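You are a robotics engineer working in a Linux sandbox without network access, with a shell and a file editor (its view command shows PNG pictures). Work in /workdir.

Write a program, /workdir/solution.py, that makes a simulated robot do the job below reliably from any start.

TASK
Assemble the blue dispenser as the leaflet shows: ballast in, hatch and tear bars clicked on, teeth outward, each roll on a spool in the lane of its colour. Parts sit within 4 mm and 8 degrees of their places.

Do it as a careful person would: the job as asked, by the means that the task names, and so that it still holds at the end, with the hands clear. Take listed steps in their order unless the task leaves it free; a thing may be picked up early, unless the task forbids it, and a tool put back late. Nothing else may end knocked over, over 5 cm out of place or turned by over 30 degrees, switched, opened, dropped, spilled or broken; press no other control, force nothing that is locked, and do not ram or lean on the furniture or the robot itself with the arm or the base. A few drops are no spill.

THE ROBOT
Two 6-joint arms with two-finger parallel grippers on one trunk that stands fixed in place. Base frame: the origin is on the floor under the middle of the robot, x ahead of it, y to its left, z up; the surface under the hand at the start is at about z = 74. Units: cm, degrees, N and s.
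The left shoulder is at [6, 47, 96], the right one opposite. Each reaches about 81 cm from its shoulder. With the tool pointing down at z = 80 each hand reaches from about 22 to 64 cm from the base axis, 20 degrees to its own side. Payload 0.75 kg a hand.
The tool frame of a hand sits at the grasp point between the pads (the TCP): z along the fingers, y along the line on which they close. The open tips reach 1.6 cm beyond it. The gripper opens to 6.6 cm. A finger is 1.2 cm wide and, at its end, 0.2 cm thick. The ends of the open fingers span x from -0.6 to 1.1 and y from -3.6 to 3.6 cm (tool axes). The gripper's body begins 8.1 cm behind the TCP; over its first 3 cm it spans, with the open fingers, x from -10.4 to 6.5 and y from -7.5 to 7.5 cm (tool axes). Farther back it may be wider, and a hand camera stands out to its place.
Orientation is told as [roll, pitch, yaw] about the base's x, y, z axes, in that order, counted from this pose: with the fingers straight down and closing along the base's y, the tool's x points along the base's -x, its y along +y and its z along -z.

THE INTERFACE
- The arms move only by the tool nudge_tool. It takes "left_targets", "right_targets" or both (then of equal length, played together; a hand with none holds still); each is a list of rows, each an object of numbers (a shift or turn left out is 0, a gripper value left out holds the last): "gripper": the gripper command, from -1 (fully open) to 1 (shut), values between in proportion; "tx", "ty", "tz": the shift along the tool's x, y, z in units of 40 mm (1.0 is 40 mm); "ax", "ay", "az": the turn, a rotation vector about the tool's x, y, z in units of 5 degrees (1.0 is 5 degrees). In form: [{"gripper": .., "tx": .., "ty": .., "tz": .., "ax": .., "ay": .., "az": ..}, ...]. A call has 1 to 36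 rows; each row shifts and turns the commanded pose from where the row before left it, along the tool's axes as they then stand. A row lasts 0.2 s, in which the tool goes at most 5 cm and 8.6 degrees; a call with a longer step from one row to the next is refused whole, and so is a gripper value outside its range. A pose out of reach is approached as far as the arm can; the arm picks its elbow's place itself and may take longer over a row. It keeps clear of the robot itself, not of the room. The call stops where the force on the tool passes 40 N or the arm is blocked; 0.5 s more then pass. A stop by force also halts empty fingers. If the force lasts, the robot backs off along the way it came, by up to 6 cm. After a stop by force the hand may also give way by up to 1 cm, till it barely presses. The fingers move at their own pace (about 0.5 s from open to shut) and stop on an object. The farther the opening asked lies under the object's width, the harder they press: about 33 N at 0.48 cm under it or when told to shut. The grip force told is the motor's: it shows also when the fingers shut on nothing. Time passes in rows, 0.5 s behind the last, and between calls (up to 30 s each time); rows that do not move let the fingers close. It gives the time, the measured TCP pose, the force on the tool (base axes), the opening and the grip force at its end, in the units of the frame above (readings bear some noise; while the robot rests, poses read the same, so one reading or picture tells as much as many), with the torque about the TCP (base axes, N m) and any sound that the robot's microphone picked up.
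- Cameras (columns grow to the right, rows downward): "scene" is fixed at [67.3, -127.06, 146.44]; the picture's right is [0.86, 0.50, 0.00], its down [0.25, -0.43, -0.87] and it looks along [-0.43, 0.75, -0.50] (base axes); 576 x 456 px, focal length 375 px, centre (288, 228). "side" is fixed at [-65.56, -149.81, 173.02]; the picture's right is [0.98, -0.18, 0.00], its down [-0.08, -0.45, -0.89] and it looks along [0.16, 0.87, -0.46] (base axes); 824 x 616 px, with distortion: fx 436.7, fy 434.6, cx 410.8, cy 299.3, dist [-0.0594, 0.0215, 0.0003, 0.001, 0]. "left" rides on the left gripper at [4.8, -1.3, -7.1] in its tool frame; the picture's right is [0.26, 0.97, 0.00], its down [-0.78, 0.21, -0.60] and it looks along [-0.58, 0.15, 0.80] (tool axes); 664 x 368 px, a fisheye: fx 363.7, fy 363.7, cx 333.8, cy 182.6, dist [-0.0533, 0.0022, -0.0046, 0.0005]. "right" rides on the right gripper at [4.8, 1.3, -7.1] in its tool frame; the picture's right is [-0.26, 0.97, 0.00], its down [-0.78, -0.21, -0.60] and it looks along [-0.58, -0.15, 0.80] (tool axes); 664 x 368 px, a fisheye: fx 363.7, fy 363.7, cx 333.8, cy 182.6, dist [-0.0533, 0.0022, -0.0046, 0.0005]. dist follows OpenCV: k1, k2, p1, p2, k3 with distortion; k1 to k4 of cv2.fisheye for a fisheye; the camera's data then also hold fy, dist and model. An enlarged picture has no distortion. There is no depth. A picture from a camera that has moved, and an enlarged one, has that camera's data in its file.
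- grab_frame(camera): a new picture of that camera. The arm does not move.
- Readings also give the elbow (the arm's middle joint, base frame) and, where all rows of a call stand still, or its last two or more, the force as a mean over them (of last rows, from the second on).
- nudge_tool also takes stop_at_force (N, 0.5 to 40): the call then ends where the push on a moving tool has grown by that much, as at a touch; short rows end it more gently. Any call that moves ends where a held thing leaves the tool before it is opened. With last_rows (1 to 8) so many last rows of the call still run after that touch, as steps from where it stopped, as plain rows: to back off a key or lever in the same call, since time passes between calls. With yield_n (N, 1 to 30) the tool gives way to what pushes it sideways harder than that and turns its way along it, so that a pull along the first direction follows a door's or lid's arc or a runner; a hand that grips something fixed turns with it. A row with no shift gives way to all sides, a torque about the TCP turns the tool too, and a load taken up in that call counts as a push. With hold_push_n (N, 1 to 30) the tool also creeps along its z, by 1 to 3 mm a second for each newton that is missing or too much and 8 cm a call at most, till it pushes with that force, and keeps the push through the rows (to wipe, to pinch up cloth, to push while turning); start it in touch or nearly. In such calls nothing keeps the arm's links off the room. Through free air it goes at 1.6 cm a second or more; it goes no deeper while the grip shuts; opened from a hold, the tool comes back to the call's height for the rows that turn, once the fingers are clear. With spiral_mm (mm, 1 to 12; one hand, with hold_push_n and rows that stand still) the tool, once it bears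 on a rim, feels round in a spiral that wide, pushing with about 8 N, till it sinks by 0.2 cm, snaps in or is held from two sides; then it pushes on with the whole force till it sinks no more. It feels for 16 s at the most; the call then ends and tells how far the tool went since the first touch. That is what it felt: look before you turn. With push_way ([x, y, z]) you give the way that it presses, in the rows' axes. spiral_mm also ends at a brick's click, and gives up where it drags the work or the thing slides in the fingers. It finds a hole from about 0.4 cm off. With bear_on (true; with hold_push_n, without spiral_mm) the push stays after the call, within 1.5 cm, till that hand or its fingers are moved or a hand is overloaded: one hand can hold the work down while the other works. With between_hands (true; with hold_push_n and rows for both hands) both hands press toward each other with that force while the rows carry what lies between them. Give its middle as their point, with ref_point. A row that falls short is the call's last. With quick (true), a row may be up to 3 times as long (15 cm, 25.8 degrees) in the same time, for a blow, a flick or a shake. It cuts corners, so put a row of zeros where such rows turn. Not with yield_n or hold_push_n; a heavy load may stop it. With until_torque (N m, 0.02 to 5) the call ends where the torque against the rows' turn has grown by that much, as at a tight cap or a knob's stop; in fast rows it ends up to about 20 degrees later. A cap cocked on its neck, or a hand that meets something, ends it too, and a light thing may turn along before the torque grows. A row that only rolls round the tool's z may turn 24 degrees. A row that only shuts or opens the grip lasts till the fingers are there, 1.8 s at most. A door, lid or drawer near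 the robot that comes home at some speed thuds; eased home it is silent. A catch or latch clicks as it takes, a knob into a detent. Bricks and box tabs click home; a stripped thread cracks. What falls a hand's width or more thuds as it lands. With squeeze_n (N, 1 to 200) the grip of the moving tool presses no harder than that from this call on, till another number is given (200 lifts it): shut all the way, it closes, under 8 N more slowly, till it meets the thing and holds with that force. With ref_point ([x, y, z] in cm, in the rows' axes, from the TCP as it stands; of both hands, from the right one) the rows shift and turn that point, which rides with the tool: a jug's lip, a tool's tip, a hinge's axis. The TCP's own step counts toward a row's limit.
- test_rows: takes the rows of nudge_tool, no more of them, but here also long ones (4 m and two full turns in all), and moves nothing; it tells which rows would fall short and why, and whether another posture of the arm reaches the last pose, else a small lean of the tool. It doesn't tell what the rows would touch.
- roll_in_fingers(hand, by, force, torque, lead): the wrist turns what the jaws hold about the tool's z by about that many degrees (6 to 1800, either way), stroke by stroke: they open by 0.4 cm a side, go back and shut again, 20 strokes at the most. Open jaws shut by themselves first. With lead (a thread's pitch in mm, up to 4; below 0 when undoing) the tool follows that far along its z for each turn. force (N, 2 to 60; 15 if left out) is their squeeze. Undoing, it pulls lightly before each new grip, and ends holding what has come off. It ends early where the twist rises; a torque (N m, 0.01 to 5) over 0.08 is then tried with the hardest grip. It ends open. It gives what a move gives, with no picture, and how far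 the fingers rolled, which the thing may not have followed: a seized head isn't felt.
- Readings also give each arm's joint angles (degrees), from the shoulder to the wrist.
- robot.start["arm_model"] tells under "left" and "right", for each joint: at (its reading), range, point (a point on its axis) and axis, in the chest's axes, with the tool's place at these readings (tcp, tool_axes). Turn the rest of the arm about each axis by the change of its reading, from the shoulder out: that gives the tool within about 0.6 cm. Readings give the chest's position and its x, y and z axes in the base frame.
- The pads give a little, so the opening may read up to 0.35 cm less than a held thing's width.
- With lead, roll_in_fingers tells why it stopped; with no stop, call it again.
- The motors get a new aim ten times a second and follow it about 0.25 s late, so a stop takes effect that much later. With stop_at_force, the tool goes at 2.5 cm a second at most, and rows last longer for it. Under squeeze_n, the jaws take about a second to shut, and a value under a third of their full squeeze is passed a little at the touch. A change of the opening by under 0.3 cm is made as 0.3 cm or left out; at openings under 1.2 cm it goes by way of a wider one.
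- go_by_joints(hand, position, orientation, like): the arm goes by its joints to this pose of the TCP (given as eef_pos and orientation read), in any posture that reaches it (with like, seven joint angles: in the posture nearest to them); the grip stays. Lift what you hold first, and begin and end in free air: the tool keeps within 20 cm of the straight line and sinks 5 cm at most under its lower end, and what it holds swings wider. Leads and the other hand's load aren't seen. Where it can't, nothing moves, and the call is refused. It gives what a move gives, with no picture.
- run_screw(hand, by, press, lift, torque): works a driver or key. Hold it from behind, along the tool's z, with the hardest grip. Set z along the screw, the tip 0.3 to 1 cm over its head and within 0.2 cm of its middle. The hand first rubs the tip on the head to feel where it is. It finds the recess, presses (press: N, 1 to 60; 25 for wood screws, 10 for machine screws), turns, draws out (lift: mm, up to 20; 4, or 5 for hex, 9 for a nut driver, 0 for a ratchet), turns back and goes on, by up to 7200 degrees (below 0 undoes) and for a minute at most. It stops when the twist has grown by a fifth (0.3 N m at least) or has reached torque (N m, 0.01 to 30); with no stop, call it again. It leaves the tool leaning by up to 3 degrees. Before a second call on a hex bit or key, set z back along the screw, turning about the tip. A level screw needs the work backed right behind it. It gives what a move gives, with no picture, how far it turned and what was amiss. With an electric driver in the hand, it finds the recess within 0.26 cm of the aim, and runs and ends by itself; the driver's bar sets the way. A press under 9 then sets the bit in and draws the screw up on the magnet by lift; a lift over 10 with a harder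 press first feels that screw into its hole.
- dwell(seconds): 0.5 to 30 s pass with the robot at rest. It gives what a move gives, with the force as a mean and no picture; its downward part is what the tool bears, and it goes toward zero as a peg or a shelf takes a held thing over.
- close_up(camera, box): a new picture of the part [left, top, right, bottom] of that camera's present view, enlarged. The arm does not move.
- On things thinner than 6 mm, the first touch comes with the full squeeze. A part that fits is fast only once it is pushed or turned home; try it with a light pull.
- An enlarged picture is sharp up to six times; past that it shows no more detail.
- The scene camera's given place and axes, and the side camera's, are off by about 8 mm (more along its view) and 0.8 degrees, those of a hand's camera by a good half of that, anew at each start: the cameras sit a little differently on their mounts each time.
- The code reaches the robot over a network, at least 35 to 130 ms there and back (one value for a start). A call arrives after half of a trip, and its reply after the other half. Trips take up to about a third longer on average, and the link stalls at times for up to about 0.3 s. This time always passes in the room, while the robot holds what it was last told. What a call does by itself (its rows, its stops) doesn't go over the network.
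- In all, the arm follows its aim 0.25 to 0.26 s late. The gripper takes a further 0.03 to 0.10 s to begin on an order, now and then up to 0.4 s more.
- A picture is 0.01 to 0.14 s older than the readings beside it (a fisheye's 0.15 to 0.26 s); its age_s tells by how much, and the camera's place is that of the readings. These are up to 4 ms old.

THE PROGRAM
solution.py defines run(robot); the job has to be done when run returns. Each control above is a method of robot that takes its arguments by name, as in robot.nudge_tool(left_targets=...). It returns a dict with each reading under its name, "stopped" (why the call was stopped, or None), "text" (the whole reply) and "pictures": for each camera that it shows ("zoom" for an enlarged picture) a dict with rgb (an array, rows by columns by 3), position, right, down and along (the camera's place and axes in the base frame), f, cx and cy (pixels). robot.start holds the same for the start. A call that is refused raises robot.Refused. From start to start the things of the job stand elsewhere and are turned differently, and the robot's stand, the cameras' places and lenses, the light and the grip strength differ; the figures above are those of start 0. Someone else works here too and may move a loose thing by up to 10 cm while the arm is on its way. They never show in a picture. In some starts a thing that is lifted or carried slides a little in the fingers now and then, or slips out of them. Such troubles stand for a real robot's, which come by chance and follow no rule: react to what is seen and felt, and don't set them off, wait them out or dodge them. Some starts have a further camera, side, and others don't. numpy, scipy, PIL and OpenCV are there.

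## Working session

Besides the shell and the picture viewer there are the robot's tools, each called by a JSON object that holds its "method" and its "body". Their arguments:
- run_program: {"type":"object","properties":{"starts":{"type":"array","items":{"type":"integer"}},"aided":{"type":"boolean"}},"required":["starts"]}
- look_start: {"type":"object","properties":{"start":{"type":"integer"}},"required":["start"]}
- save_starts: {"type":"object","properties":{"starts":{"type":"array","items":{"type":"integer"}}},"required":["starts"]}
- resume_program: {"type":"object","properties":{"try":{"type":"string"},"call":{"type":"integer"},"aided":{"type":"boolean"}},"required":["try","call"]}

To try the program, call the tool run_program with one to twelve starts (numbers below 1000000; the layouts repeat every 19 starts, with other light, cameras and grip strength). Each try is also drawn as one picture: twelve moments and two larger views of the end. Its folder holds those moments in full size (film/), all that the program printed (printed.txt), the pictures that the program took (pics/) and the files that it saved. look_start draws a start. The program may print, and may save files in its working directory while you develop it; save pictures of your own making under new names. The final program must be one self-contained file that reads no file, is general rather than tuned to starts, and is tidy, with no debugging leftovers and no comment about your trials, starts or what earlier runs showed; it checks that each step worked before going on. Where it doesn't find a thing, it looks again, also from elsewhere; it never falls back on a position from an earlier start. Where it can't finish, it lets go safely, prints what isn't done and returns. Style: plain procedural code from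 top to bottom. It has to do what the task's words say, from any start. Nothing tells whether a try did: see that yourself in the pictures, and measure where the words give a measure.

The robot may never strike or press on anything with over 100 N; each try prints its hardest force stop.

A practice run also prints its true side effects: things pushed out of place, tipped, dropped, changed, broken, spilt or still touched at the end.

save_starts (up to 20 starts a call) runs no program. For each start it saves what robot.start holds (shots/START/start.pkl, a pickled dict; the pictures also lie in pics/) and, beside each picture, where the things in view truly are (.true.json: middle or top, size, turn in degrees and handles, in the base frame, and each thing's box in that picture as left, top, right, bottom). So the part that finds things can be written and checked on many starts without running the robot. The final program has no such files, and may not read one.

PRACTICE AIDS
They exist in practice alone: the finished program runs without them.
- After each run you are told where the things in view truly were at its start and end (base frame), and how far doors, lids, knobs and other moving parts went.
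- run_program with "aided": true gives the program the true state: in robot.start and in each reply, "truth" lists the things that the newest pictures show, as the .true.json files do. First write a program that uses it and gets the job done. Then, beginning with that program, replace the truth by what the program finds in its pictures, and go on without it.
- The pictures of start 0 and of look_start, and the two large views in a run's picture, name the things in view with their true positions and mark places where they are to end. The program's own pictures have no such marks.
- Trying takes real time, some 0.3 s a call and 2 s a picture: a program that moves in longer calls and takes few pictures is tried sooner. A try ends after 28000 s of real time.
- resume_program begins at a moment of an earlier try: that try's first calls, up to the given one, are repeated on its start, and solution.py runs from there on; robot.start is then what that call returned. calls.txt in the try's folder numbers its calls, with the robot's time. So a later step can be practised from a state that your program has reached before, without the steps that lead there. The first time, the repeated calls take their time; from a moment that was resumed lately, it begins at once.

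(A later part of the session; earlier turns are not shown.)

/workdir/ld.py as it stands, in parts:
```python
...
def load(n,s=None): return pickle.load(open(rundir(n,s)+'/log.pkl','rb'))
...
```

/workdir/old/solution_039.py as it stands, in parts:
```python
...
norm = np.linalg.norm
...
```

View /workdir/runs/039_start128/film.png

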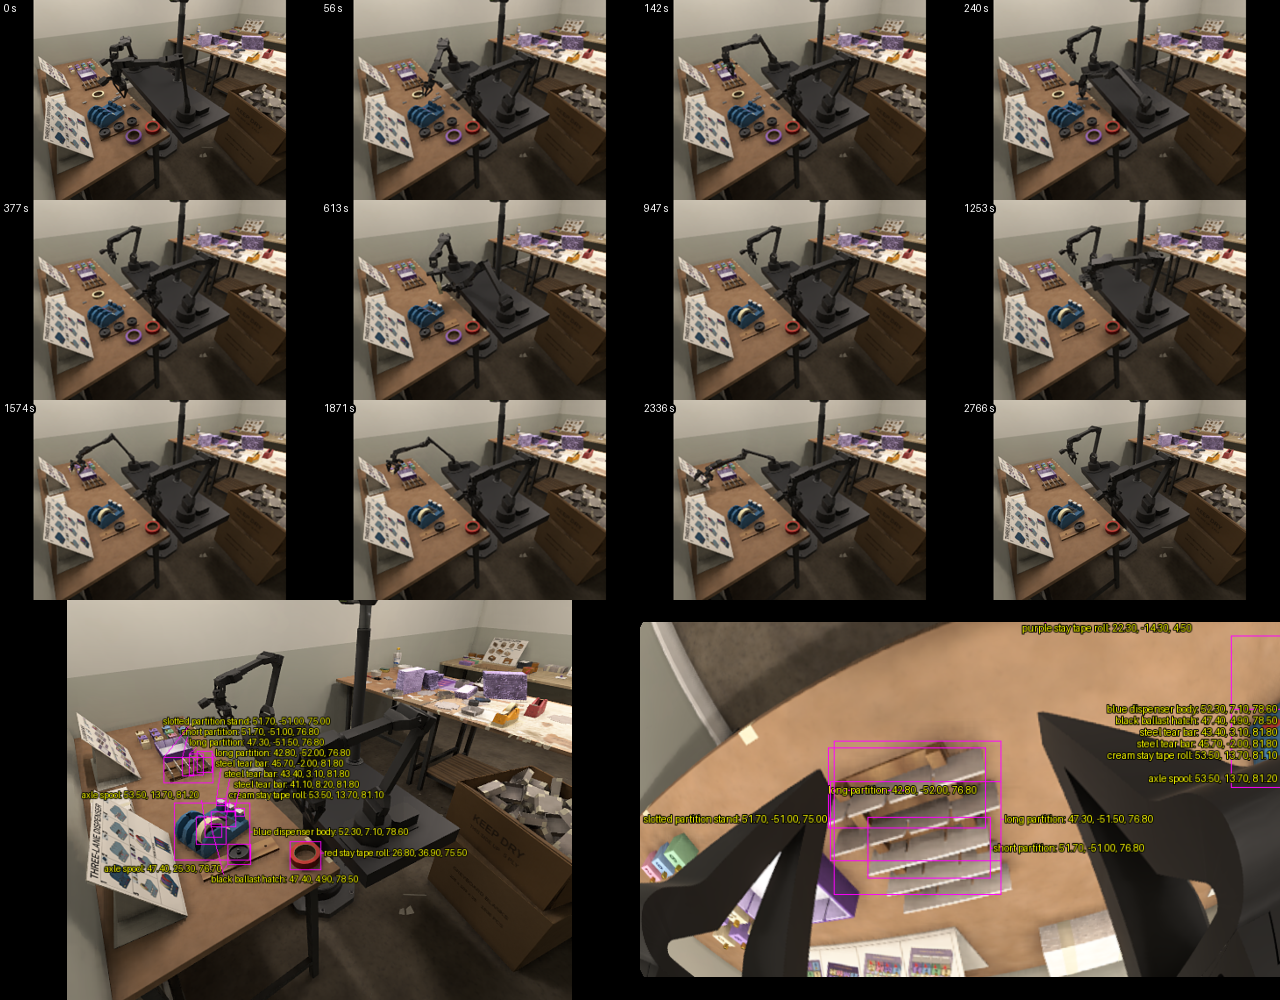

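```bash
cd /workdir && ls runs/039_start128/pics | wc -l && ls runs/039_start128/pics | head -5 && cat mont.py && awk '$4=="close_up"||$4=="grab_frame"{n++; if ($1>=330 && $1<=368) print n, $0}' runs/039_start128/calls.txt
```

```text
558
000_left.json
000_left.png
000_right.json
000_right.png
000_scene.json
import sys,cv2,numpy as np,os
def mont(files,out,cols=2,size=664,flip=False,gamma=1.0):
    ims=[]
    for f in files:
        a=cv2.imread(f) if isinstance(f,str) else f
        if flip: a=a[::-1,::-1]
        s=size/max(a.shape[:2]); a=cv2.resize(a,None,fx=s,fy=s,interpolation=cv2.INTER_AREA if s<1 else cv2.INTER_CUBIC)
        if gamma!=1: a=(255*(a/255.)**gamma).astype(np.uint8)
        a=a.copy()
        if isinstance(f,str): cv2.putText(a,os.path.basename(f)[:-4],(4,16),0,0.5,(0,255,255),1)
        ims.append(a)
    H=max(a.shape[0] for a in ims)
    ims=[np.pad(a,((0,H-a.shape[0]),(0,size-a.shape[1]),(0,0))) for a in ims]
    while len(ims)%cols: ims.append(ims[0]*0)
    cv2.imwrite(out,np.vstack([np.hstack(ims[i:i+cols]) for i in range(0,len(ims),cols)]))
if __name__=='__main__':
    import argparse,glob
    p=argparse.ArgumentParser();p.add_argument('dir');p.add_argument('ids',nargs='*');p.add_argument('-o',default='v/a.png');p.add_argument('-c',type=int,default=2);p.add_argument('-s',type=int,default=664);p.add_argument('-f',action='store_true');p.add_argument('-g',type=float,default=1.)
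    a=p.parse_args()
    d=a.dir if os.path.isdir(a.dir) and not a.dir.isdigit() else glob.glob(f'runs/{int(a.dir):03d}_*')[0]
    fs=[]
    for i in a.ids:
        fs+=sorted(glob.glob(f'{d}/pics/{int(i):03d}_*.png')) if i.isdigit() else sorted(glob.glob(f'{d}/{i}'))
    mont(fs,a.o,a.c,a.s,a.f,a.g)
88 333 743.9 s close_up
89 336 748.9 s close_up
90 338 758.9 s close_up
91 344 772.1 s close_up
92 347 785.0 s close_up
93 349 789.3 s close_up
94 358 802.6 s close_up
95 365 825.1 s grab_frame
96 367 828.1 s grab_frame
```

```bash
cd /workdir && ls runs/039_start128/pics/*.png | sed -n 88,104p | xargs -n1 basename | tr '\n' ' '; python3 mont.py runs/039_start128 90 91 92 93 94 95 -c 3 -s 430; cat runs/039_start128/pics/094_*.json | head -c 700; ls runs/039_start128/film
```

```text
354_zoom.png 363_zoom.png 365_zoom.png 367_zoom.png 374_zoom.png 377_zoom.png 380_zoom.png 386_zoom.png 389_zoom.png 391_zoom.png 401_zoom.png 408_left.png 410_left.png 412_left.png 414_left.png 416_left.png 418_left.png 00_0s.png
01_56s.png
02_142s.png
03_240s.png
04_377s.png
05_613s.png
06_947s.png
07_1253s.png
08_1574s.png
09_1871s.png
10_2336s.png
11_2766s.pngcat: 'runs/039_start128/pics/094_*.json': No such file or directory
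```

View /workdir/v/a.png

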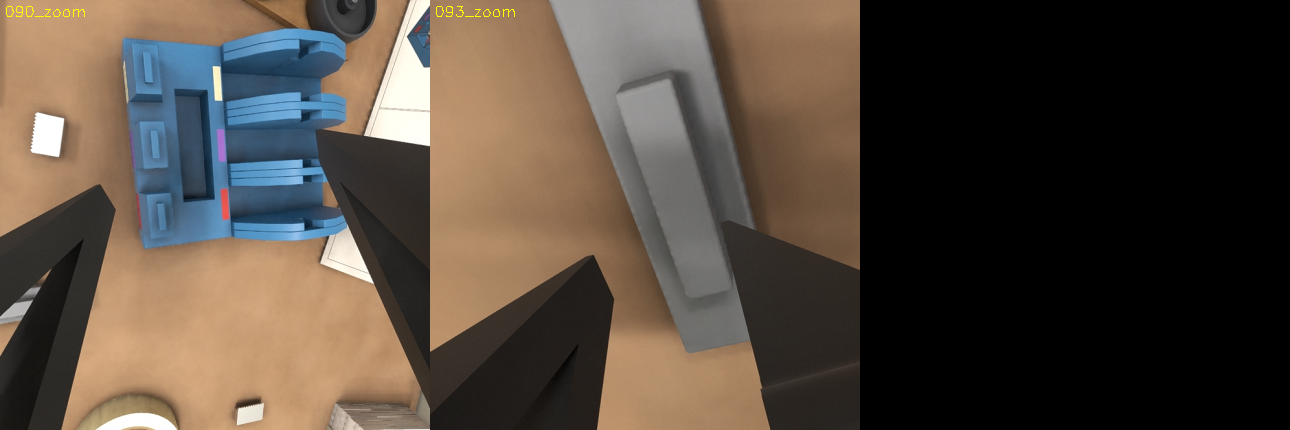

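```bash
cd /workdir && python3 mont.py runs/039_start128 377 380 386 389 391 401 -c 3 -s 430; python3 - <<'EOF'
import json
for n in (386,389,391,401):
    d=json.load(open(f'/workdir/runs/039_start128/pics/{n}_zoom.json')); print(n, d.get('position'), d.get('along'))
EOF
```

```text
386 [51.96, 25.98, 89.93] [0.4296, 0.435, -0.7914]
389 [29.28, -3.11, 94.05] [0.7129, -0.5579, -0.4249]
391 [35.5, -10.35, 103.15] [0.2646, 0.6429, -0.7188]
401 [35.61, -9.79, 99.19] [0.2807, 0.6597, -0.6972]
```

View /workdir/v/a.png

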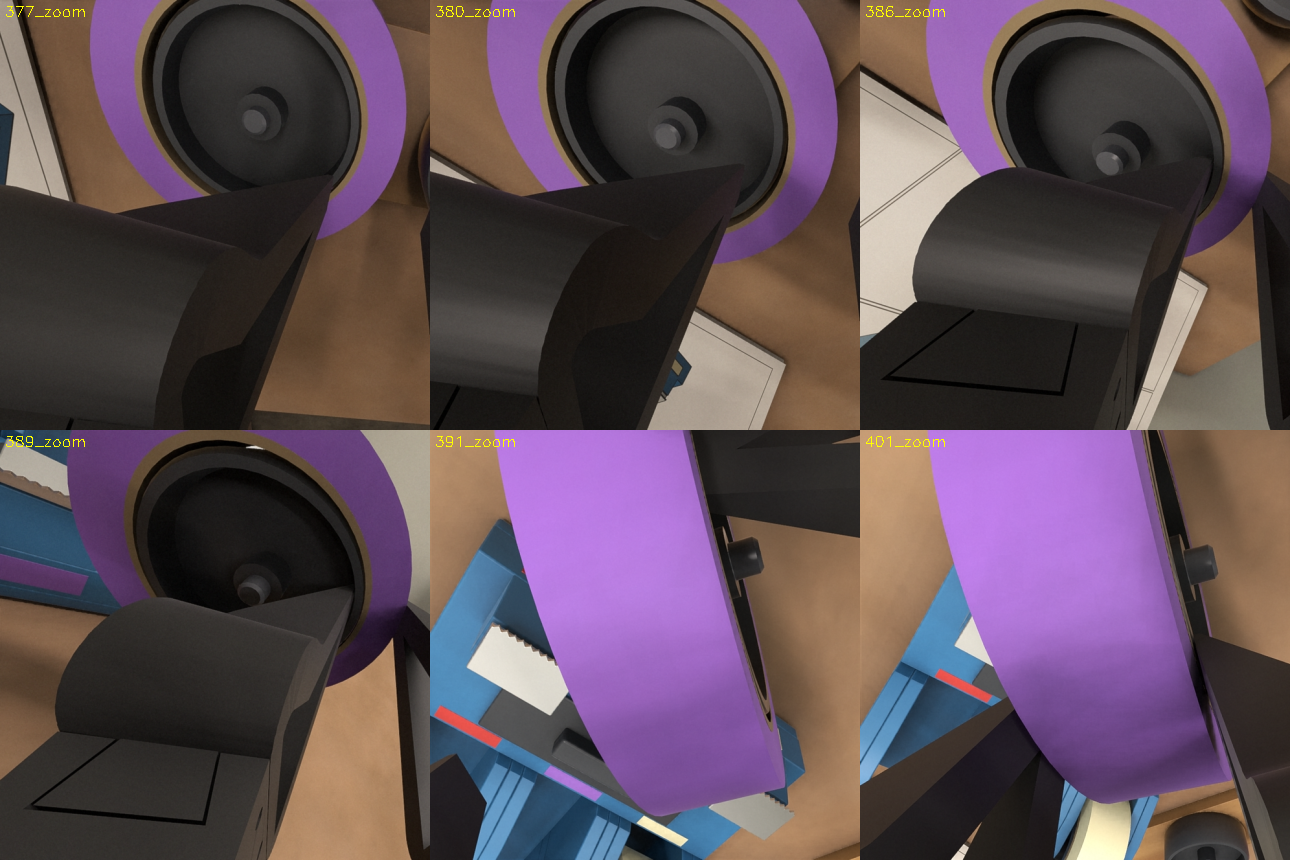

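```bash
cd /workdir && cat > solution.py <<'EOF'
def run(robot):
    s = robot.start
    print({k: s[k] for k in s if k.startswith(('right_', 'left_eef', 'left_open', 'clock', 'stopped'))})
    print(s['text'][-400:])
    robot.grab_frame(camera='scene'); robot.grab_frame(camera='right')
EOF
```

```text
(no output)
```

{"method": "resume_program", "body": {"try": "039_start128", "call": 360}}

```text
start 128: the program ran to its end; ended at 814 s after 2 calls; force stops 0; side effects: lane roll2 is still touched; lane spool3 is still touched; picture: runs/040_start128/film.png
truly, at the start (base frame, cm): blue dispenser body middle [52.4, 7.1, 78.6], turned -66.0 degrees; axle spool middle [37.8, 24.9, 76.7], turned 91.0 degrees; cream stay tape roll middle [51.9, -26.5, 75.5], turned -59.0 degrees; axle spool middle [47.8, 25.2, 76.7], turned 91.0 degrees; purple stay tape roll middle [41.7, 37.8, 75.5], turned -85.0 degrees; axle spool middle [57.8, 25.4, 76.7], turned 91.0 degrees; red stay tape roll middle [26.8, 36.9, 75.5], turned -139.0 degrees; iron ballast weight middle [38.4, -13.5, 75.0], turned -157.0 degrees; steel tear bar middle [35.9, 1.3, 74.5], turned -79.0 degrees; steel tear bar middle [65.2, -21.7, 74.5], turned -164.0 degrees; steel tear bar middle [35.0, -21.0, 74.5], turned 13.0 degrees; black ballast hatch middle [28.1, 6.8, 74.9], turned -75.0 degrees; spool board middle [47.8, 25.2, 74.6], turned -89.0 degrees; dispenser leaflet middle [77.8, 19.0, 87.3], turned -90.0 degrees
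truly, at the end (base frame, cm): blue dispenser body middle [52.3, 7.1, 78.6], turned -66.0 degrees; axle spool middle [53.5, 13.7, 81.2], turned 24.0 degrees; cream stay tape roll middle [53.5, 13.7, 81.1], turned -156.0 degrees; axle spool middle [47.4, 25.3, 76.7], turned 92.0 degrees; purple stay tape roll middle [38.0, -4.7, 87.7], turned -106.0 degrees; axle spool middle [38.0, -4.8, 87.8], turned -100.0 degrees; red stay tape roll middle [26.8, 36.9, 75.5], turned -139.0 degrees; iron ballast weight middle [47.5, 4.8, 76.4], turned -66.0 degrees; steel tear bar middle [41.1, 8.2, 81.8], turned -66.0 degrees; steel tear bar middle [43.4, 3.1, 81.8], turned -65.0 degrees; steel tear bar middle [45.7, -2.0, 81.8], turned -66.0 degrees; black ballast hatch middle [47.4, 4.9, 78.5], turned -66.0 degrees; spool board middle [47.4, 25.3, 74.6], turned -88.0 degrees
{'stopped': None, 'clock': 813.9, 'left_eef_pos': [28.44, 41.4, 98.37], 'left_opening': 3.36, 'right_eef_pos': [37.97, -4.28, 92.94], 'right_orientation': [3.0, -9.9, 75.8], 'right_contact_force': [2.1, 1.8, 2.6], 'right_mean force': [1.58, 1.26, 3.2], 'right_ft_torque': [-0.15, 0.13, 0.04], 'right_opening': 2.93, 'right_grasp_force': 33.7, 'right_joint angles': [50.6, 32.5, 0.0, 68.0, 7.3, 71.9, -27.4], 'right_elbow': [19.43, -30.7, 118.11]}
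rce: [2.1, 1.8, 2.6]
right_mean force: [1.58, 1.26, 3.2]
right_ft_torque: [-0.15, 0.13, 0.04]
right_opening: 2.93
right_grasp_force: 33.7
right_joint angles: [50.6, 32.5, 0.0, 68.0, 7.3, 71.9, -27.4]
right_elbow: [19.43, -30.7, 118.11]
left joints allow a turn about the tool's z of: [180.0, -160.0]
chest position: [-0.01, 0.02, 95.99]
chest axes: [[1.0, 0.0, 0.0], [0.0, 1.0, 0.0], [0.0, 0.0, 1.0]]
```

{"method": "resume_program", "body": {"try": "039_start128", "call": 361}}

```text
start 128: the program ran to its end; ended at 817 s after 2 calls; force stops 0; side effects: lane roll2 on the floor; lane spool3 on the floor; picture: runs/041_start128/film.png
truly, at the start (base frame, cm): blue dispenser body middle [52.4, 7.1, 78.6], turned -66.0 degrees; axle spool middle [37.8, 24.9, 76.7], turned 91.0 degrees; cream stay tape roll middle [51.9, -26.5, 75.5], turned -59.0 degrees; axle spool middle [47.8, 25.2, 76.7], turned 91.0 degrees; purple stay tape roll middle [41.7, 37.8, 75.5], turned -85.0 degrees; axle spool middle [57.8, 25.4, 76.7], turned 91.0 degrees; red stay tape roll middle [26.8, 36.9, 75.5], turned -139.0 degrees; iron ballast weight middle [38.4, -13.5, 75.0], turned -157.0 degrees; steel tear bar middle [35.9, 1.3, 74.5], turned -79.0 degrees; steel tear bar middle [65.2, -21.7, 74.5], turned -164.0 degrees; steel tear bar middle [35.0, -21.0, 74.5], turned 13.0 degrees; black ballast hatch middle [28.1, 6.8, 74.9], turned -75.0 degrees; spool board middle [47.8, 25.2, 74.6], turned -89.0 degrees; dispenser leaflet middle [77.8, 19.0, 87.3], turned -90.0 degrees
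truly, at the end (base frame, cm): blue dispenser body middle [52.3, 7.1, 78.6], turned -66.0 degrees; axle spool middle [53.5, 13.7, 81.2], turned 24.0 degrees; cream stay tape roll middle [53.5, 13.7, 81.1], turned -156.0 degrees; axle spool middle [47.4, 25.3, 76.7], turned 92.0 degrees; purple stay tape roll middle [22.0, -13.4, 5.3], turned 97.0 degrees; axle spool middle [14.7, -7.2, 17.6], turned -115.0 degrees; red stay tape roll middle [26.8, 36.9, 75.5], turned -139.0 degrees; steel tear bar middle [41.1, 8.2, 81.8], turned -66.0 degrees; steel tear bar middle [43.4, 3.1, 81.8], turned -65.0 degrees; steel tear bar middle [45.7, -2.0, 81.8], turned -66.0 degrees; black ballast hatch middle [47.4, 4.9, 78.5], turned -66.0 degrees; spool board middle [47.4, 25.3, 74.6], turned -88.0 degrees; dispenser leaflet middle [77.8, 19.0, 87.3], turned -90.0 degrees
{'stopped': 'stopped in row 8 (right hand): the held thing left the tool; the commanded pose is now the measured one', 'clock': 816.9, 'left_eef_pos': [28.43, 41.39, 98.38], 'left_opening': 3.36, 'right_eef_pos': [42.7, -4.18, 96.49], 'right_orientation': [-2.0, -19.0, 48.4], 'right_contact_force': [-6.0, -7.7, -3.4], 'right_ft_torque': [0.19, -0.19, -0.02], 'right_opening': 0.0, 'right_grasp_force': 23.2, 'right_joint angles': [50.3, 30.0, 0.0, 67.0, -3.0, 64.3, 3.1], 'right_elbow': [18.91, -31.49, 118.99], 'stopped in row 8 (right hand)': 'the held thing left the tool; the commanded pose is now the measured one'}
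ht_grasp_force: 23.2
right_joint angles: [50.3, 30.0, 0.0, 67.0, -3.0, 64.3, 3.1]
right_elbow: [18.91, -31.49, 118.99]
right joints allow a turn about the tool's z of: [170.0, -170.0]
chest position: [-0.01, 0.02, 95.99]
chest axes: [[1.0, 0.0, 0.0], [0.0, 1.0, 0.0], [0.0, 0.0, 1.0]]
heard: thud
stopped in row 8 (right hand): the held thing left the tool; the commanded pose is now the measured one
```

```bash
cd /workdir && cp old/solution_039.py solution.py && cat > meas.py <<'EOF'
import numpy as np, sys
# per line: start; body x y yaw; 3 spools x y z yaw; cream, purple, red x y z yaw; ballast; 3 bars; hatch
LANES = (-5.61, 0, 5.61)
for line in sys.stdin:
    if not line.strip(): continue
    parts = [np.array(p.split(), float) for p in line.split(';')]
    n, (bx, by, yaw) = int(parts[0][0]), parts[1]
    c, s = np.cos(np.radians(yaw)), np.sin(np.radians(yaw))
    def local(p): d = p[:2] - (bx, by); return np.array([c * d[0] + s * d[1], -s * d[0] + c * d[1], p[2]])
    def ang(p, off, mod): return abs((p[3] - yaw - off + mod / 2) % mod - mod / 2)
    out = []
    for p in parts[2:5]: out.append(('spool', min(np.linalg.norm(local(p) - (x, 3.77, 81.2)) for x in LANES), ang(p, 90, 180)))
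    for p, x in zip(parts[5:8], LANES): out.append(('roll', np.linalg.norm(local(p) - (x, 3.77, 81.07)), ang(p, 90, 180)))
    out.append(('ballast', np.linalg.norm(local(parts[8]) - (0, -5.36, 76.4)), ang(parts[8], 0, 180)))
    for p in parts[9:12]: out.append(('bar', min(np.linalg.norm(local(p) - (x, -9.75, 81.8)) for x in LANES), ang(p, 0, 360)))
    out.append(('hatch', np.linalg.norm(local(parts[12]) - (0, -5.36, 78.5)), ang(parts[12], 0, 180)))
    d, a = max(out, key=lambda o: o[1]), max(out, key=lambda o: o[2])
    print(n, 'worst %.1f mm (%s), %.0f deg (%s)' % (10 * d[1], d[0], a[2], a[0]))
EOF
python3 meas.py <<'EOF'
124; 53.3 0.3 3; 47.6 3.8 81.2 93; 58.6 4.4 81.2 94; 53.3 4.1 81.2 93; 47.6 3.8 81.1 -87; 53.2 4.1 81.0 -87; 58.7 4.3 81.1 -86; 53.6 -5.0 76.4 -177; 59.5 -9.1 81.8 3; 53.9 -9.4 81.8 4; 48.3 -9.7 81.8 4; 53.7 -5.0 78.6 3
125; 42.4 -6.1 87; 38.3 -11.4 81.2 -4; 38.6 -5.8 81.2 -3; 39.0 -0.3 81.2 177; 38.3 -11.4 81.1 -4; 38.6 -5.9 81.1 -3; 39.0 -0.3 81.1 -3; 47.6 -6.4 76.4 -94; 52.1 -6.7 81.8 87; 51.7 -12.3 81.8 87; 52.4 -1.1 81.8 87; 47.7 -6.4 78.5 87
126; 49.8 -15.0 -100; 54.5 -10.3 81.2 171; 52.5 -21.1 81.2 170; 53.5 -15.8 81.2 -10; 54.4 -10.3 81.0 170; 53.5 -15.8 81.0 170; 52.5 -21.1 81.0 -10; 44.5 -14.1 76.4 80; 40.2 -13.3 81.8 -100; 41.2 -7.8 81.8 -100; 39.2 -18.8 81.8 -100; 44.5 -14.0 78.5 -100
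127; 53.9 -3.4 -11; 49.0 1.4 81.2 -101; 54.5 0.3 81.2 -101; 60.0 -0.7 81.2 -101; 49.0 1.4 81.0 79; 54.5 0.3 81.1 -101; 60.1 -0.8 81.0 -101; 52.9 -8.6 76.4 169; 46.6 -11.9 81.8 -11; 57.6 -14.0 81.8 -11; 52.1 -12.9 81.8 -10; 52.9 -8.6 78.5 -11
129; 36.4 -11.6 176; 30.5 -15.0 81.2 -94; 41.6 -15.8 81.2 -94; 36.1 -15.3 81.2 -95; 41.6 -15.8 81.1 -94; 36.1 -15.3 81.0 86; 30.5 -15.0 81.1 -94; 36.7 -6.4 76.4 -4; 42.6 -2.3 81.8 177; 31.5 -1.5 81.8 176; 37.0 -1.9 81.8 176; 36.7 -6.3 78.5 -4
130; 42.0 -4.7 -101; 46.8 0.2 81.2 170; 45.7 -5.3 81.2 169; 44.7 -10.8 81.2 -11; 46.8 0.2 81.1 170; 45.7 -5.3 81.1 -11; 44.7 -10.9 81.1 170; 36.8 -3.6 76.4 79; 31.4 -8.3 81.8 -101; 33.5 2.7 81.8 -101; 32.5 -2.8 81.8 -101; 36.8 -3.6 78.6 79
131; 44.4 -8.2 67; 38.8 -11.7 81.2 -23; 41.0 -6.6 81.2 -23; 43.1 -1.8 81.2 156; 38.8 -11.8 81.1 157; 41.0 -6.6 81.1 157; 43.1 -1.8 81.1 -23; 49.4 -10.3 76.4 67; 51.1 -17.2 81.8 67; 53.3 -12.1 81.8 67; 55.5 -6.9 81.8 67; 49.3 -10.3 78.5 -113
132; 48.6 0.5 -99; 53.2 5.6 81.2 171; 52.4 0.1 81.2 -9; 51.6 -5.6 81.2 171; 53.3 5.6 81.0 172; 52.4 0.1 81.1 172; 51.6 -5.7 81.1 172; 43.3 1.4 76.4 -99; 38.2 -3.6 81.8 -99; 39.0 2.0 81.8 -98; 39.8 7.5 81.8 -99; 43.3 1.3 78.5 -98
133; 48.6 1.7 -70; 50.2 8.3 81.2 19; 54.0 -2.4 81.2 -161; 52.0 3.1 81.2 -160; 50.2 8.2 81.0 -161; 52.1 3.1 81.1 -160; 54.0 -2.4 81.0 -161; 43.5 0.0 76.4 -70; 41.3 -6.9 81.8 -70; 37.5 3.7 81.8 -70; 39.4 -1.6 81.8 -70; 43.6 -0.1 78.5 110
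134; 52.5 -4.7 -118; 53.1 -11.5 81.2 -27; 55.8 -6.6 81.2 152; 58.3 -1.7 81.2 -28; 58.4 -1.7 81.1 -28; 55.8 -6.6 81.0 152; 53.1 -11.5 81.1 -27; 47.8 -2.1 76.4 62; 41.3 -5.0 81.8 -118; 43.9 -0.1 81.8 -118; 46.5 4.9 81.8 -119; 47.8 -2.1 78.5 -118
135; 49.9 -2.4 -96; 54.2 2.7 81.2 175; 53.6 -2.9 81.2 174; 53.1 -8.2 81.2 174; 54.2 2.6 81.0 -5; 53.6 -3.0 81.1 174; 53.1 -8.3 81.1 -6; 44.6 -1.8 76.4 -96; 40.2 -1.4 81.8 -96; 40.8 4.2 81.8 -96; 39.6 -7.0 81.8 -96; 44.6 -1.8 78.5 84
EOF
grep -n "stand_spool" runs/037_start31/trace.txt
```

```text
124 worst 2.0 mm (spool), 1 deg (spool)
125 worst 1.7 mm (bar), 1 deg (spool)
126 worst 2.0 mm (roll), 1 deg (spool)
127 worst 1.4 mm (spool), 1 deg (bar)
129 worst 1.6 mm (ballast), 1 deg (spool)
130 worst 1.4 mm (spool), 1 deg (spool)
131 worst 2.4 mm (roll), 1 deg (spool)
132 worst 2.1 mm (roll), 1 deg (roll)
133 worst 1.8 mm (spool), 1 deg (spool)
134 worst 2.5 mm (spool), 1 deg (spool)
135 worst 2.1 mm (roll), 1 deg (spool)
401: 531 stand_spool spool
481: 698   !! stand_spool the spool does not go into the board
495: 745 stand_spool spool
```

```bash
cd /workdir && sed -n 401,520p runs/037_start31/trace.txt | cut -c1-150
```

```text
 531 stand_spool spool
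 535      fit board   q=0.93 [-0.63  0.25 -0.02 -0.04  0.03  0.85]
 535      fit board   q=0.75 [-2.03 -0.04 -0.03 -0.05  0.04  0.85]
 535      fit board   q=0.93 [-1.61  0.04 -0.02 -0.05  0.04  0.85]
 535      fit board   q=0.93 [ 0.35  0.45 -0.02 -0.03  0.03  0.85]
 535      fit board   q=0.94 [ 1.32  0.66 -0.02 -0.02  0.02  0.85]
 535      plan (1.17 (0.61 right w1.6/t14 11) place 104) (0 calls)
 535 take spool (0.61 right w1.6/t14 11)
 538      fit spool   q=0.71 [ 0.4   0.29 -0.04 -0.1  -0.24  0.  ]
 539      settle 0.09 (0 calls)
 542      seize 1.45 (4 calls)
 544      fit spool   q=0.66 [-0.03  0.01  0.   -0.28  0.05  0.09]
 544      plan (-7.59 (0 right w1.6/t14 None) place 104) (0 calls)
 544 peek spool board [ 0.  10.   2.7] 1.30
 546      fit board   q=0.75 [ 0.04  0.52  0.03 -0.01 -0.01 -0.08]
 548      fit spool   q=0.64 [ 0.    0.01  0.   -0.33 -0.03  0.1 ]
 548      fit spool   q=0.64 [ 0.    0.01  0.   -0.33 -0.03  0.1 ]
 548      fit spool   q=0.64 [  0.     0.01   0.    -0.31 -20.02   0.16]
 548      fit spool   q=0.64 [ 0.    0.01  0.   -0.35 19.97  0.03]
 548      peek [0.07 0.24 3.41] ang 0.5 (4 calls)
 557      settle 0.08 (7 calls)
 558      dip 0.70: [-0.08  0.05  0.99] ang 0.4 (1 calls)
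 559      press 3/10 [-0.11  0.06  0.99] ang 0.5 F [-0.5, -1.2, 7.3] (1 calls)
 570      settle 0.06 (9 calls)
 571      dip 0.65: [-0.12  0.2   0.98] ang 0.3 (1 calls)
 572      press 3/10 [-0.17  0.22  0.97] ang 0.4 F [-1.6, -3.0, 6.2] (1 calls)
 581      settle 0.09 (7 calls)
 583      wiggle [-0.36  0.03  0.92] ang 0.4 (1 calls)
 584      wiggle [-0.37 -0.04  0.93] ang 0.2 (1 calls)
 584      dip 0.38: [-0.37 -0.04  0.93] ang 0.2 (3 calls)
 585      press 3/10 [-0.37 -0.04  0.93] ang 0.2 F [4.9, 7.7, 7.6] (1 calls)
 593      settle 0.03 (6 calls)
 595      wiggle [-0.38 -0.09  0.93] ang 0.5 (1 calls)
 596      wiggle [-0.31 -0.14  0.93] ang 0.2 (1 calls)
 596      dip 0.52: [-0.31 -0.14  0.93] ang 0.2 (3 calls)
 597      press 3/10 [-0.32 -0.14  0.93] ang 0.3 F [-0.3, -2.6, 6.1] (1 calls)
 603      settle 0.08 (4 calls)
 605      wiggle [-0.11  0.01  0.92] ang 0.6 (1 calls)
 606      wiggle [-0.03  0.15  0.89] ang 0.4 (1 calls)
 606      dip 0.55: [-0.03  0.15  0.89] ang 0.4 (3 calls)
 607      press 3/10 [-0.03  0.15  0.89] ang 0.4 F [-5.5, -9.7, 7.1] (1 calls)
 619      settle 0.18 (10 calls)
 620      dip 0.70: [0.   0.01 0.9 ] ang 0.3 (1 calls)
 621      press 3/10 [-0.09  0.02  0.9 ] ang 0.5 F [0.8, -0.2, 7.5] (1 calls)
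 630      settle 0.05 (7 calls)
 632      wiggle [0.03 0.33 0.89] ang 0.4 (1 calls)
 633      wiggle [0.01 0.46 0.9 ] ang 0.4 (1 calls)
 633      dip 0.46: [0.01 0.46 0.9 ] ang 0.4 (3 calls)
 634      press 3/10 [0.01 0.46 0.9 ] ang 0.4 F [3.4, 4.3, 6.2] (1 calls)
 634      plan (-7.57 (0 right w1.6/t14 None) place 104) (0 calls)
 634 peek spool board [ 0.  10.   2.7] 1.30
 636      fit board   q=0.75 [-0.47 -0.1  -0.02 -0.01 -0.06  0.29]
 638      fit spool   q=0.64 [ 0.03  0.01  0.09 -0.28  0.39  0.08]
 638      fit spool   q=0.64 [ 0.03  0.01  0.09 -0.28  0.39  0.07]
 638      fit spool   q=0.64 [  0.03   0.01   0.09  -0.26 -19.6    0.12]
 638      fit spool   q=0.64 [ 0.03  0.01  0.09 -0.29 20.39  0.01]
 638      peek [0.03 0.07 2.85] ang 0.7 (4 calls)
 643      settle 0.04 (3 calls)
 644      dip 0.70: [-0.03 -0.02  0.87] ang 0.1 (1 calls)
 645      press 3/10 [-0.07 -0.01  0.87] ang 0.1 F [0.0, -1.4, 5.9] (1 calls)
 652      settle 0.06 (5 calls)
 653      dip 0.62: [-0.21  0.46  0.86] ang 0.4 (1 calls)
 654      press 3/10 [-0.26  0.47  0.86] ang 0.6 F [2.7, 5.2, 6.7] (1 calls)
 661      settle 0.08 (5 calls)
 662      dip 0.55: [-0.45  0.08  0.85] ang 0.1 (1 calls)
 663      press 3/10 [-0.51  0.11  0.85] ang 0.3 F [2.2, 3.9, 6.6] (1 calls)
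 671      settle 0.06 (6 calls)
 672      dip 0.70: [-0.25 -0.25  0.82] ang 0.2 (1 calls)
 673      press 3/10 [-0.34 -0.25  0.84] ang 0.3 F [-2.2, -3.7, 7.6] (1 calls)
 679      settle 0.05 (4 calls)
 680      dip 0.56: [ 0.08 -0.27  0.83] ang 0.3 (1 calls)
 681      press 3/10 [ 0.02 -0.25  0.82] ang 0.5 F [-1.5, -2.9, 7.4] (1 calls)
 686      settle 0.02 (3 calls)
 687      dip 0.64: [ 0.19 -0.17  0.84] ang 0.3 (1 calls)
 688      press 3/10 [ 0.07 -0.17  0.83] ang 0.5 F [0.2, 0.2, 7.5] (1 calls)
 694      settle 0.02 (4 calls)
 696      wiggle [0.04 0.41 1.19] ang 0.7 (1 calls)
 697      wiggle [0.18 0.46 1.18] ang 0.5 (1 calls)
 697      dip 0.65: [0.18 0.46 1.18] ang 0.5 (3 calls)
 698      press 3/11 [0.18 0.47 1.18] ang 0.5 F [-1.4, -3.8, 7.0] (1 calls)
 698   !! stand_spool the spool does not go into the board
 698 CHECKPOINT
 698 recover
 698 set_aside spool
 700      press 3/30 [33.51 32.37  1.92] ang 1.7 F [5.0, 0.5, 4.6] (1 calls)
 701      press 3/20 [33.46 32.6  -0.26] ang 1.3 F [6.5, 1.5, 7.2] (1 calls)
 702      press 1/6 [33.44 32.59 -0.26] ang 1.3 F [5.7, 1.2, 5.9] (1 calls)
 702 let_go spool 2.00
 704 take_survey body
 737 find_body
 741      find_body [ 49.5 -14.6  74.1] [0.12 0.03] (4 calls)
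 741 inspect spool .
 745      inspect spool [ 62.81 -35.37] -> [('spool', array([ 63. , -35.1,  76.2,   0. ,   0. ,  96. ]), np.False_)] (4 calls)
 745      take_stock body[49,-15] roll[44,20] reel[54,-10] reel[53,-15] board[46,5] hatch[44,-14] ballast[44,-14] bar[39,-18] bar[41,-7] bar[40,-13] s
 745 stand_spool spool
 748      fit board   q=0.94 [ 0.04  0.07 -0.06 -0.02  0.03  0.1 ]
 748      fit board   q=0.94 [-1.89 -0.43 -0.06 -0.03  0.04  0.09]
 748      fit board   q=0.95 [-0.93 -0.18 -0.06 -0.03  0.03  0.1 ]
 748      fit board   q=0.94 [ 1.    0.33 -0.06 -0.01  0.02  0.1 ]
 748      fit board   q=0.95 [ 1.97  0.58 -0.06 -0.    0.01  0.1 ]
 748      plan (1.13 (0.56 right w1.6/t14 29) place 105) (0 calls)
 748 take spool (0.56 right w1.6/t14 29)
 751      fit spool   q=0.69 [-0.12 -0.03 -0.11 -0.65  0.04  0.03]
 754      settle 0.11 (2 calls)
 757      seize 1.45 (6 calls)
 759      fit spool   q=0.59 [-0.28  0.01 -0.   -0.36 -0.59  0.08]
 759      fit spool   q=0.59 [-0.28  0.01 -0.   -0.37 -0.59  0.08]
 759      fit spool   q=0.59 [ -0.28   0.01  -0.    -0.35 -20.59   0.15]
 759      fit spool   q=0.19 [-0.04  0.04  0.31  1.39 10.09 -0.01]
 759      plan (-7.59 (0 right w1.6/t13 None) place 105) (0 calls)
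 759 peek spool board [ 0.  10.   2.7] 1.30
 761      fit board   q=0.78 [ 0.02  0.12 -0.03  0.02 -0.04 -0.05]
 763      fit spool   q=0.61 [-0.    0.    0.01 -0.37 -0.02  0.05]
 763      fit spool   q=0.61 [-0.    0.    0.01 -0.38 -0.02  0.05]
 763      fit spool   q=0.61 [ -0.     0.     0.01  -0.36 -20.02   0.12]
 763      fit spool   q=0.22 [  0.04   0.02   0.29   2.85 -12.53   0.51]
 763      peek [0.17 0.38 3.15] ang 0.7 (4 calls)
 765      settle 0.01 (0 calls)
 766      dip 0.57: [-0.06 -0.09  0.55] ang 0.1 (1 calls)
 767      press 3/9 [-0.25 -0.04  0.14] ang 0.7 F [3.8, 4.8, 7.6] (1 calls)
```

```bash
cd /workdir && cat > solution.py <<'EOF'
def run(robot):
    s = robot.start
    for t in s.get('truth', []):
        if 'spool' in str(t): print(t)
    robot.grab_frame(camera='right')
EOF
```

```text
(no output)
```

{"method": "resume_program", "body": {"try": "037_start31", "call": 559, "aided": true}}

```text
start 31: the program ran to its end; ended at 1237 s after 1 calls; force stops 0; side effects: lane spool2 is still touched; picture: runs/042_start31/film.png
truly, at the start (base frame, cm): blue dispenser body middle [49.9, -14.9, 78.6], turned -101.0 degrees; axle spool middle [38.1, 3.0, 76.7], turned 101.0 degrees; cream stay tape roll middle [64.9, -47.4, 75.5], turned -23.0 degrees; axle spool middle [34.8, -31.1, 76.2], turned -89.0 degrees; purple stay tape roll middle [66.3, 21.9, 75.5], turned 53.0 degrees; axle spool middle [57.7, 6.9, 76.7], turned 101.0 degrees; red stay tape roll middle [45.0, 19.4, 75.5], turned -7.0 degrees; iron ballast weight middle [50.1, -34.7, 75.0], turned -15.0 degrees; steel tear bar middle [47.4, -41.6, 74.5], turned -50.0 degrees; steel tear bar middle [32.2, -4.5, 74.5], turned 19.0 degrees; steel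 tear bar middle [33.9, -52.1, 74.5], turned -159.0 degrees; black ballast hatch middle [68.9, -19.0, 74.9], turned 71.0 degrees; spool board middle [47.9, 5.0, 74.6], turned -79.0 degrees
truly, at the end (base frame, cm): blue dispenser body middle [49.7, -14.8, 78.6], turned -101.0 degrees; axle spool middle [54.5, -9.8, 81.2], turned -10.0 degrees; cream stay tape roll middle [54.5, -9.8, 81.1], turned 170.0 degrees; axle spool middle [37.6, 3.4, 77.4], turned -144.0 degrees; purple stay tape roll middle [53.3, -15.6, 81.1], turned 169.0 degrees; axle spool middle [53.4, -15.5, 81.2], turned -11.0 degrees; red stay tape roll middle [45.0, 19.4, 75.5], turned -7.0 degrees; iron ballast weight middle [44.5, -13.7, 76.4], turned 79.0 degrees; steel tear bar middle [40.2, -13.0, 81.8], turned -100.0 degrees; steel tear bar middle [39.1, -18.5, 81.8], turned -101.0 degrees; steel tear bar middle [41.2, -7.5, 81.8], turned -101.0 degrees; black ballast hatch middle [44.5, -13.8, 78.5], turned -100.0 degrees; spool board middle [47.3, 5.1, 74.6], turned -78.0 degrees
{'name': 'axle spool', 'centre': [54.5, -9.8, 81.2], 'size': [7.5, 7.5, 4.4], 'yaw': -10.0, 'tilt': 90, 'foot_top_z': [75.9, 86.5]}
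{'name': 'axle spool', 'centre': [37.6, 3.4, 77.4], 'size': [7.5, 7.5, 4.4], 'yaw': -144.0, 'tilt': 1, 'foot_top_z': [75.1, 79.7]}
{'name': 'axle spool', 'centre': [53.4, -15.5, 81.2], 'size': [7.5, 7.5, 4.4], 'yaw': -11.0, 'tilt': 90, 'foot_top_z': [75.9, 86.5]}
{'name': 'spool board', 'centre': [47.3, 5.1, 74.6], 'size': [7.2, 28.0, 1.2], 'yaw': -78.0, 'tilt': 0, 'foot_top_z': [74.0, 75.2]}
```

```bash
cd /workdir && cp old/solution_039.py solution.py
```

```text
(no output)
```

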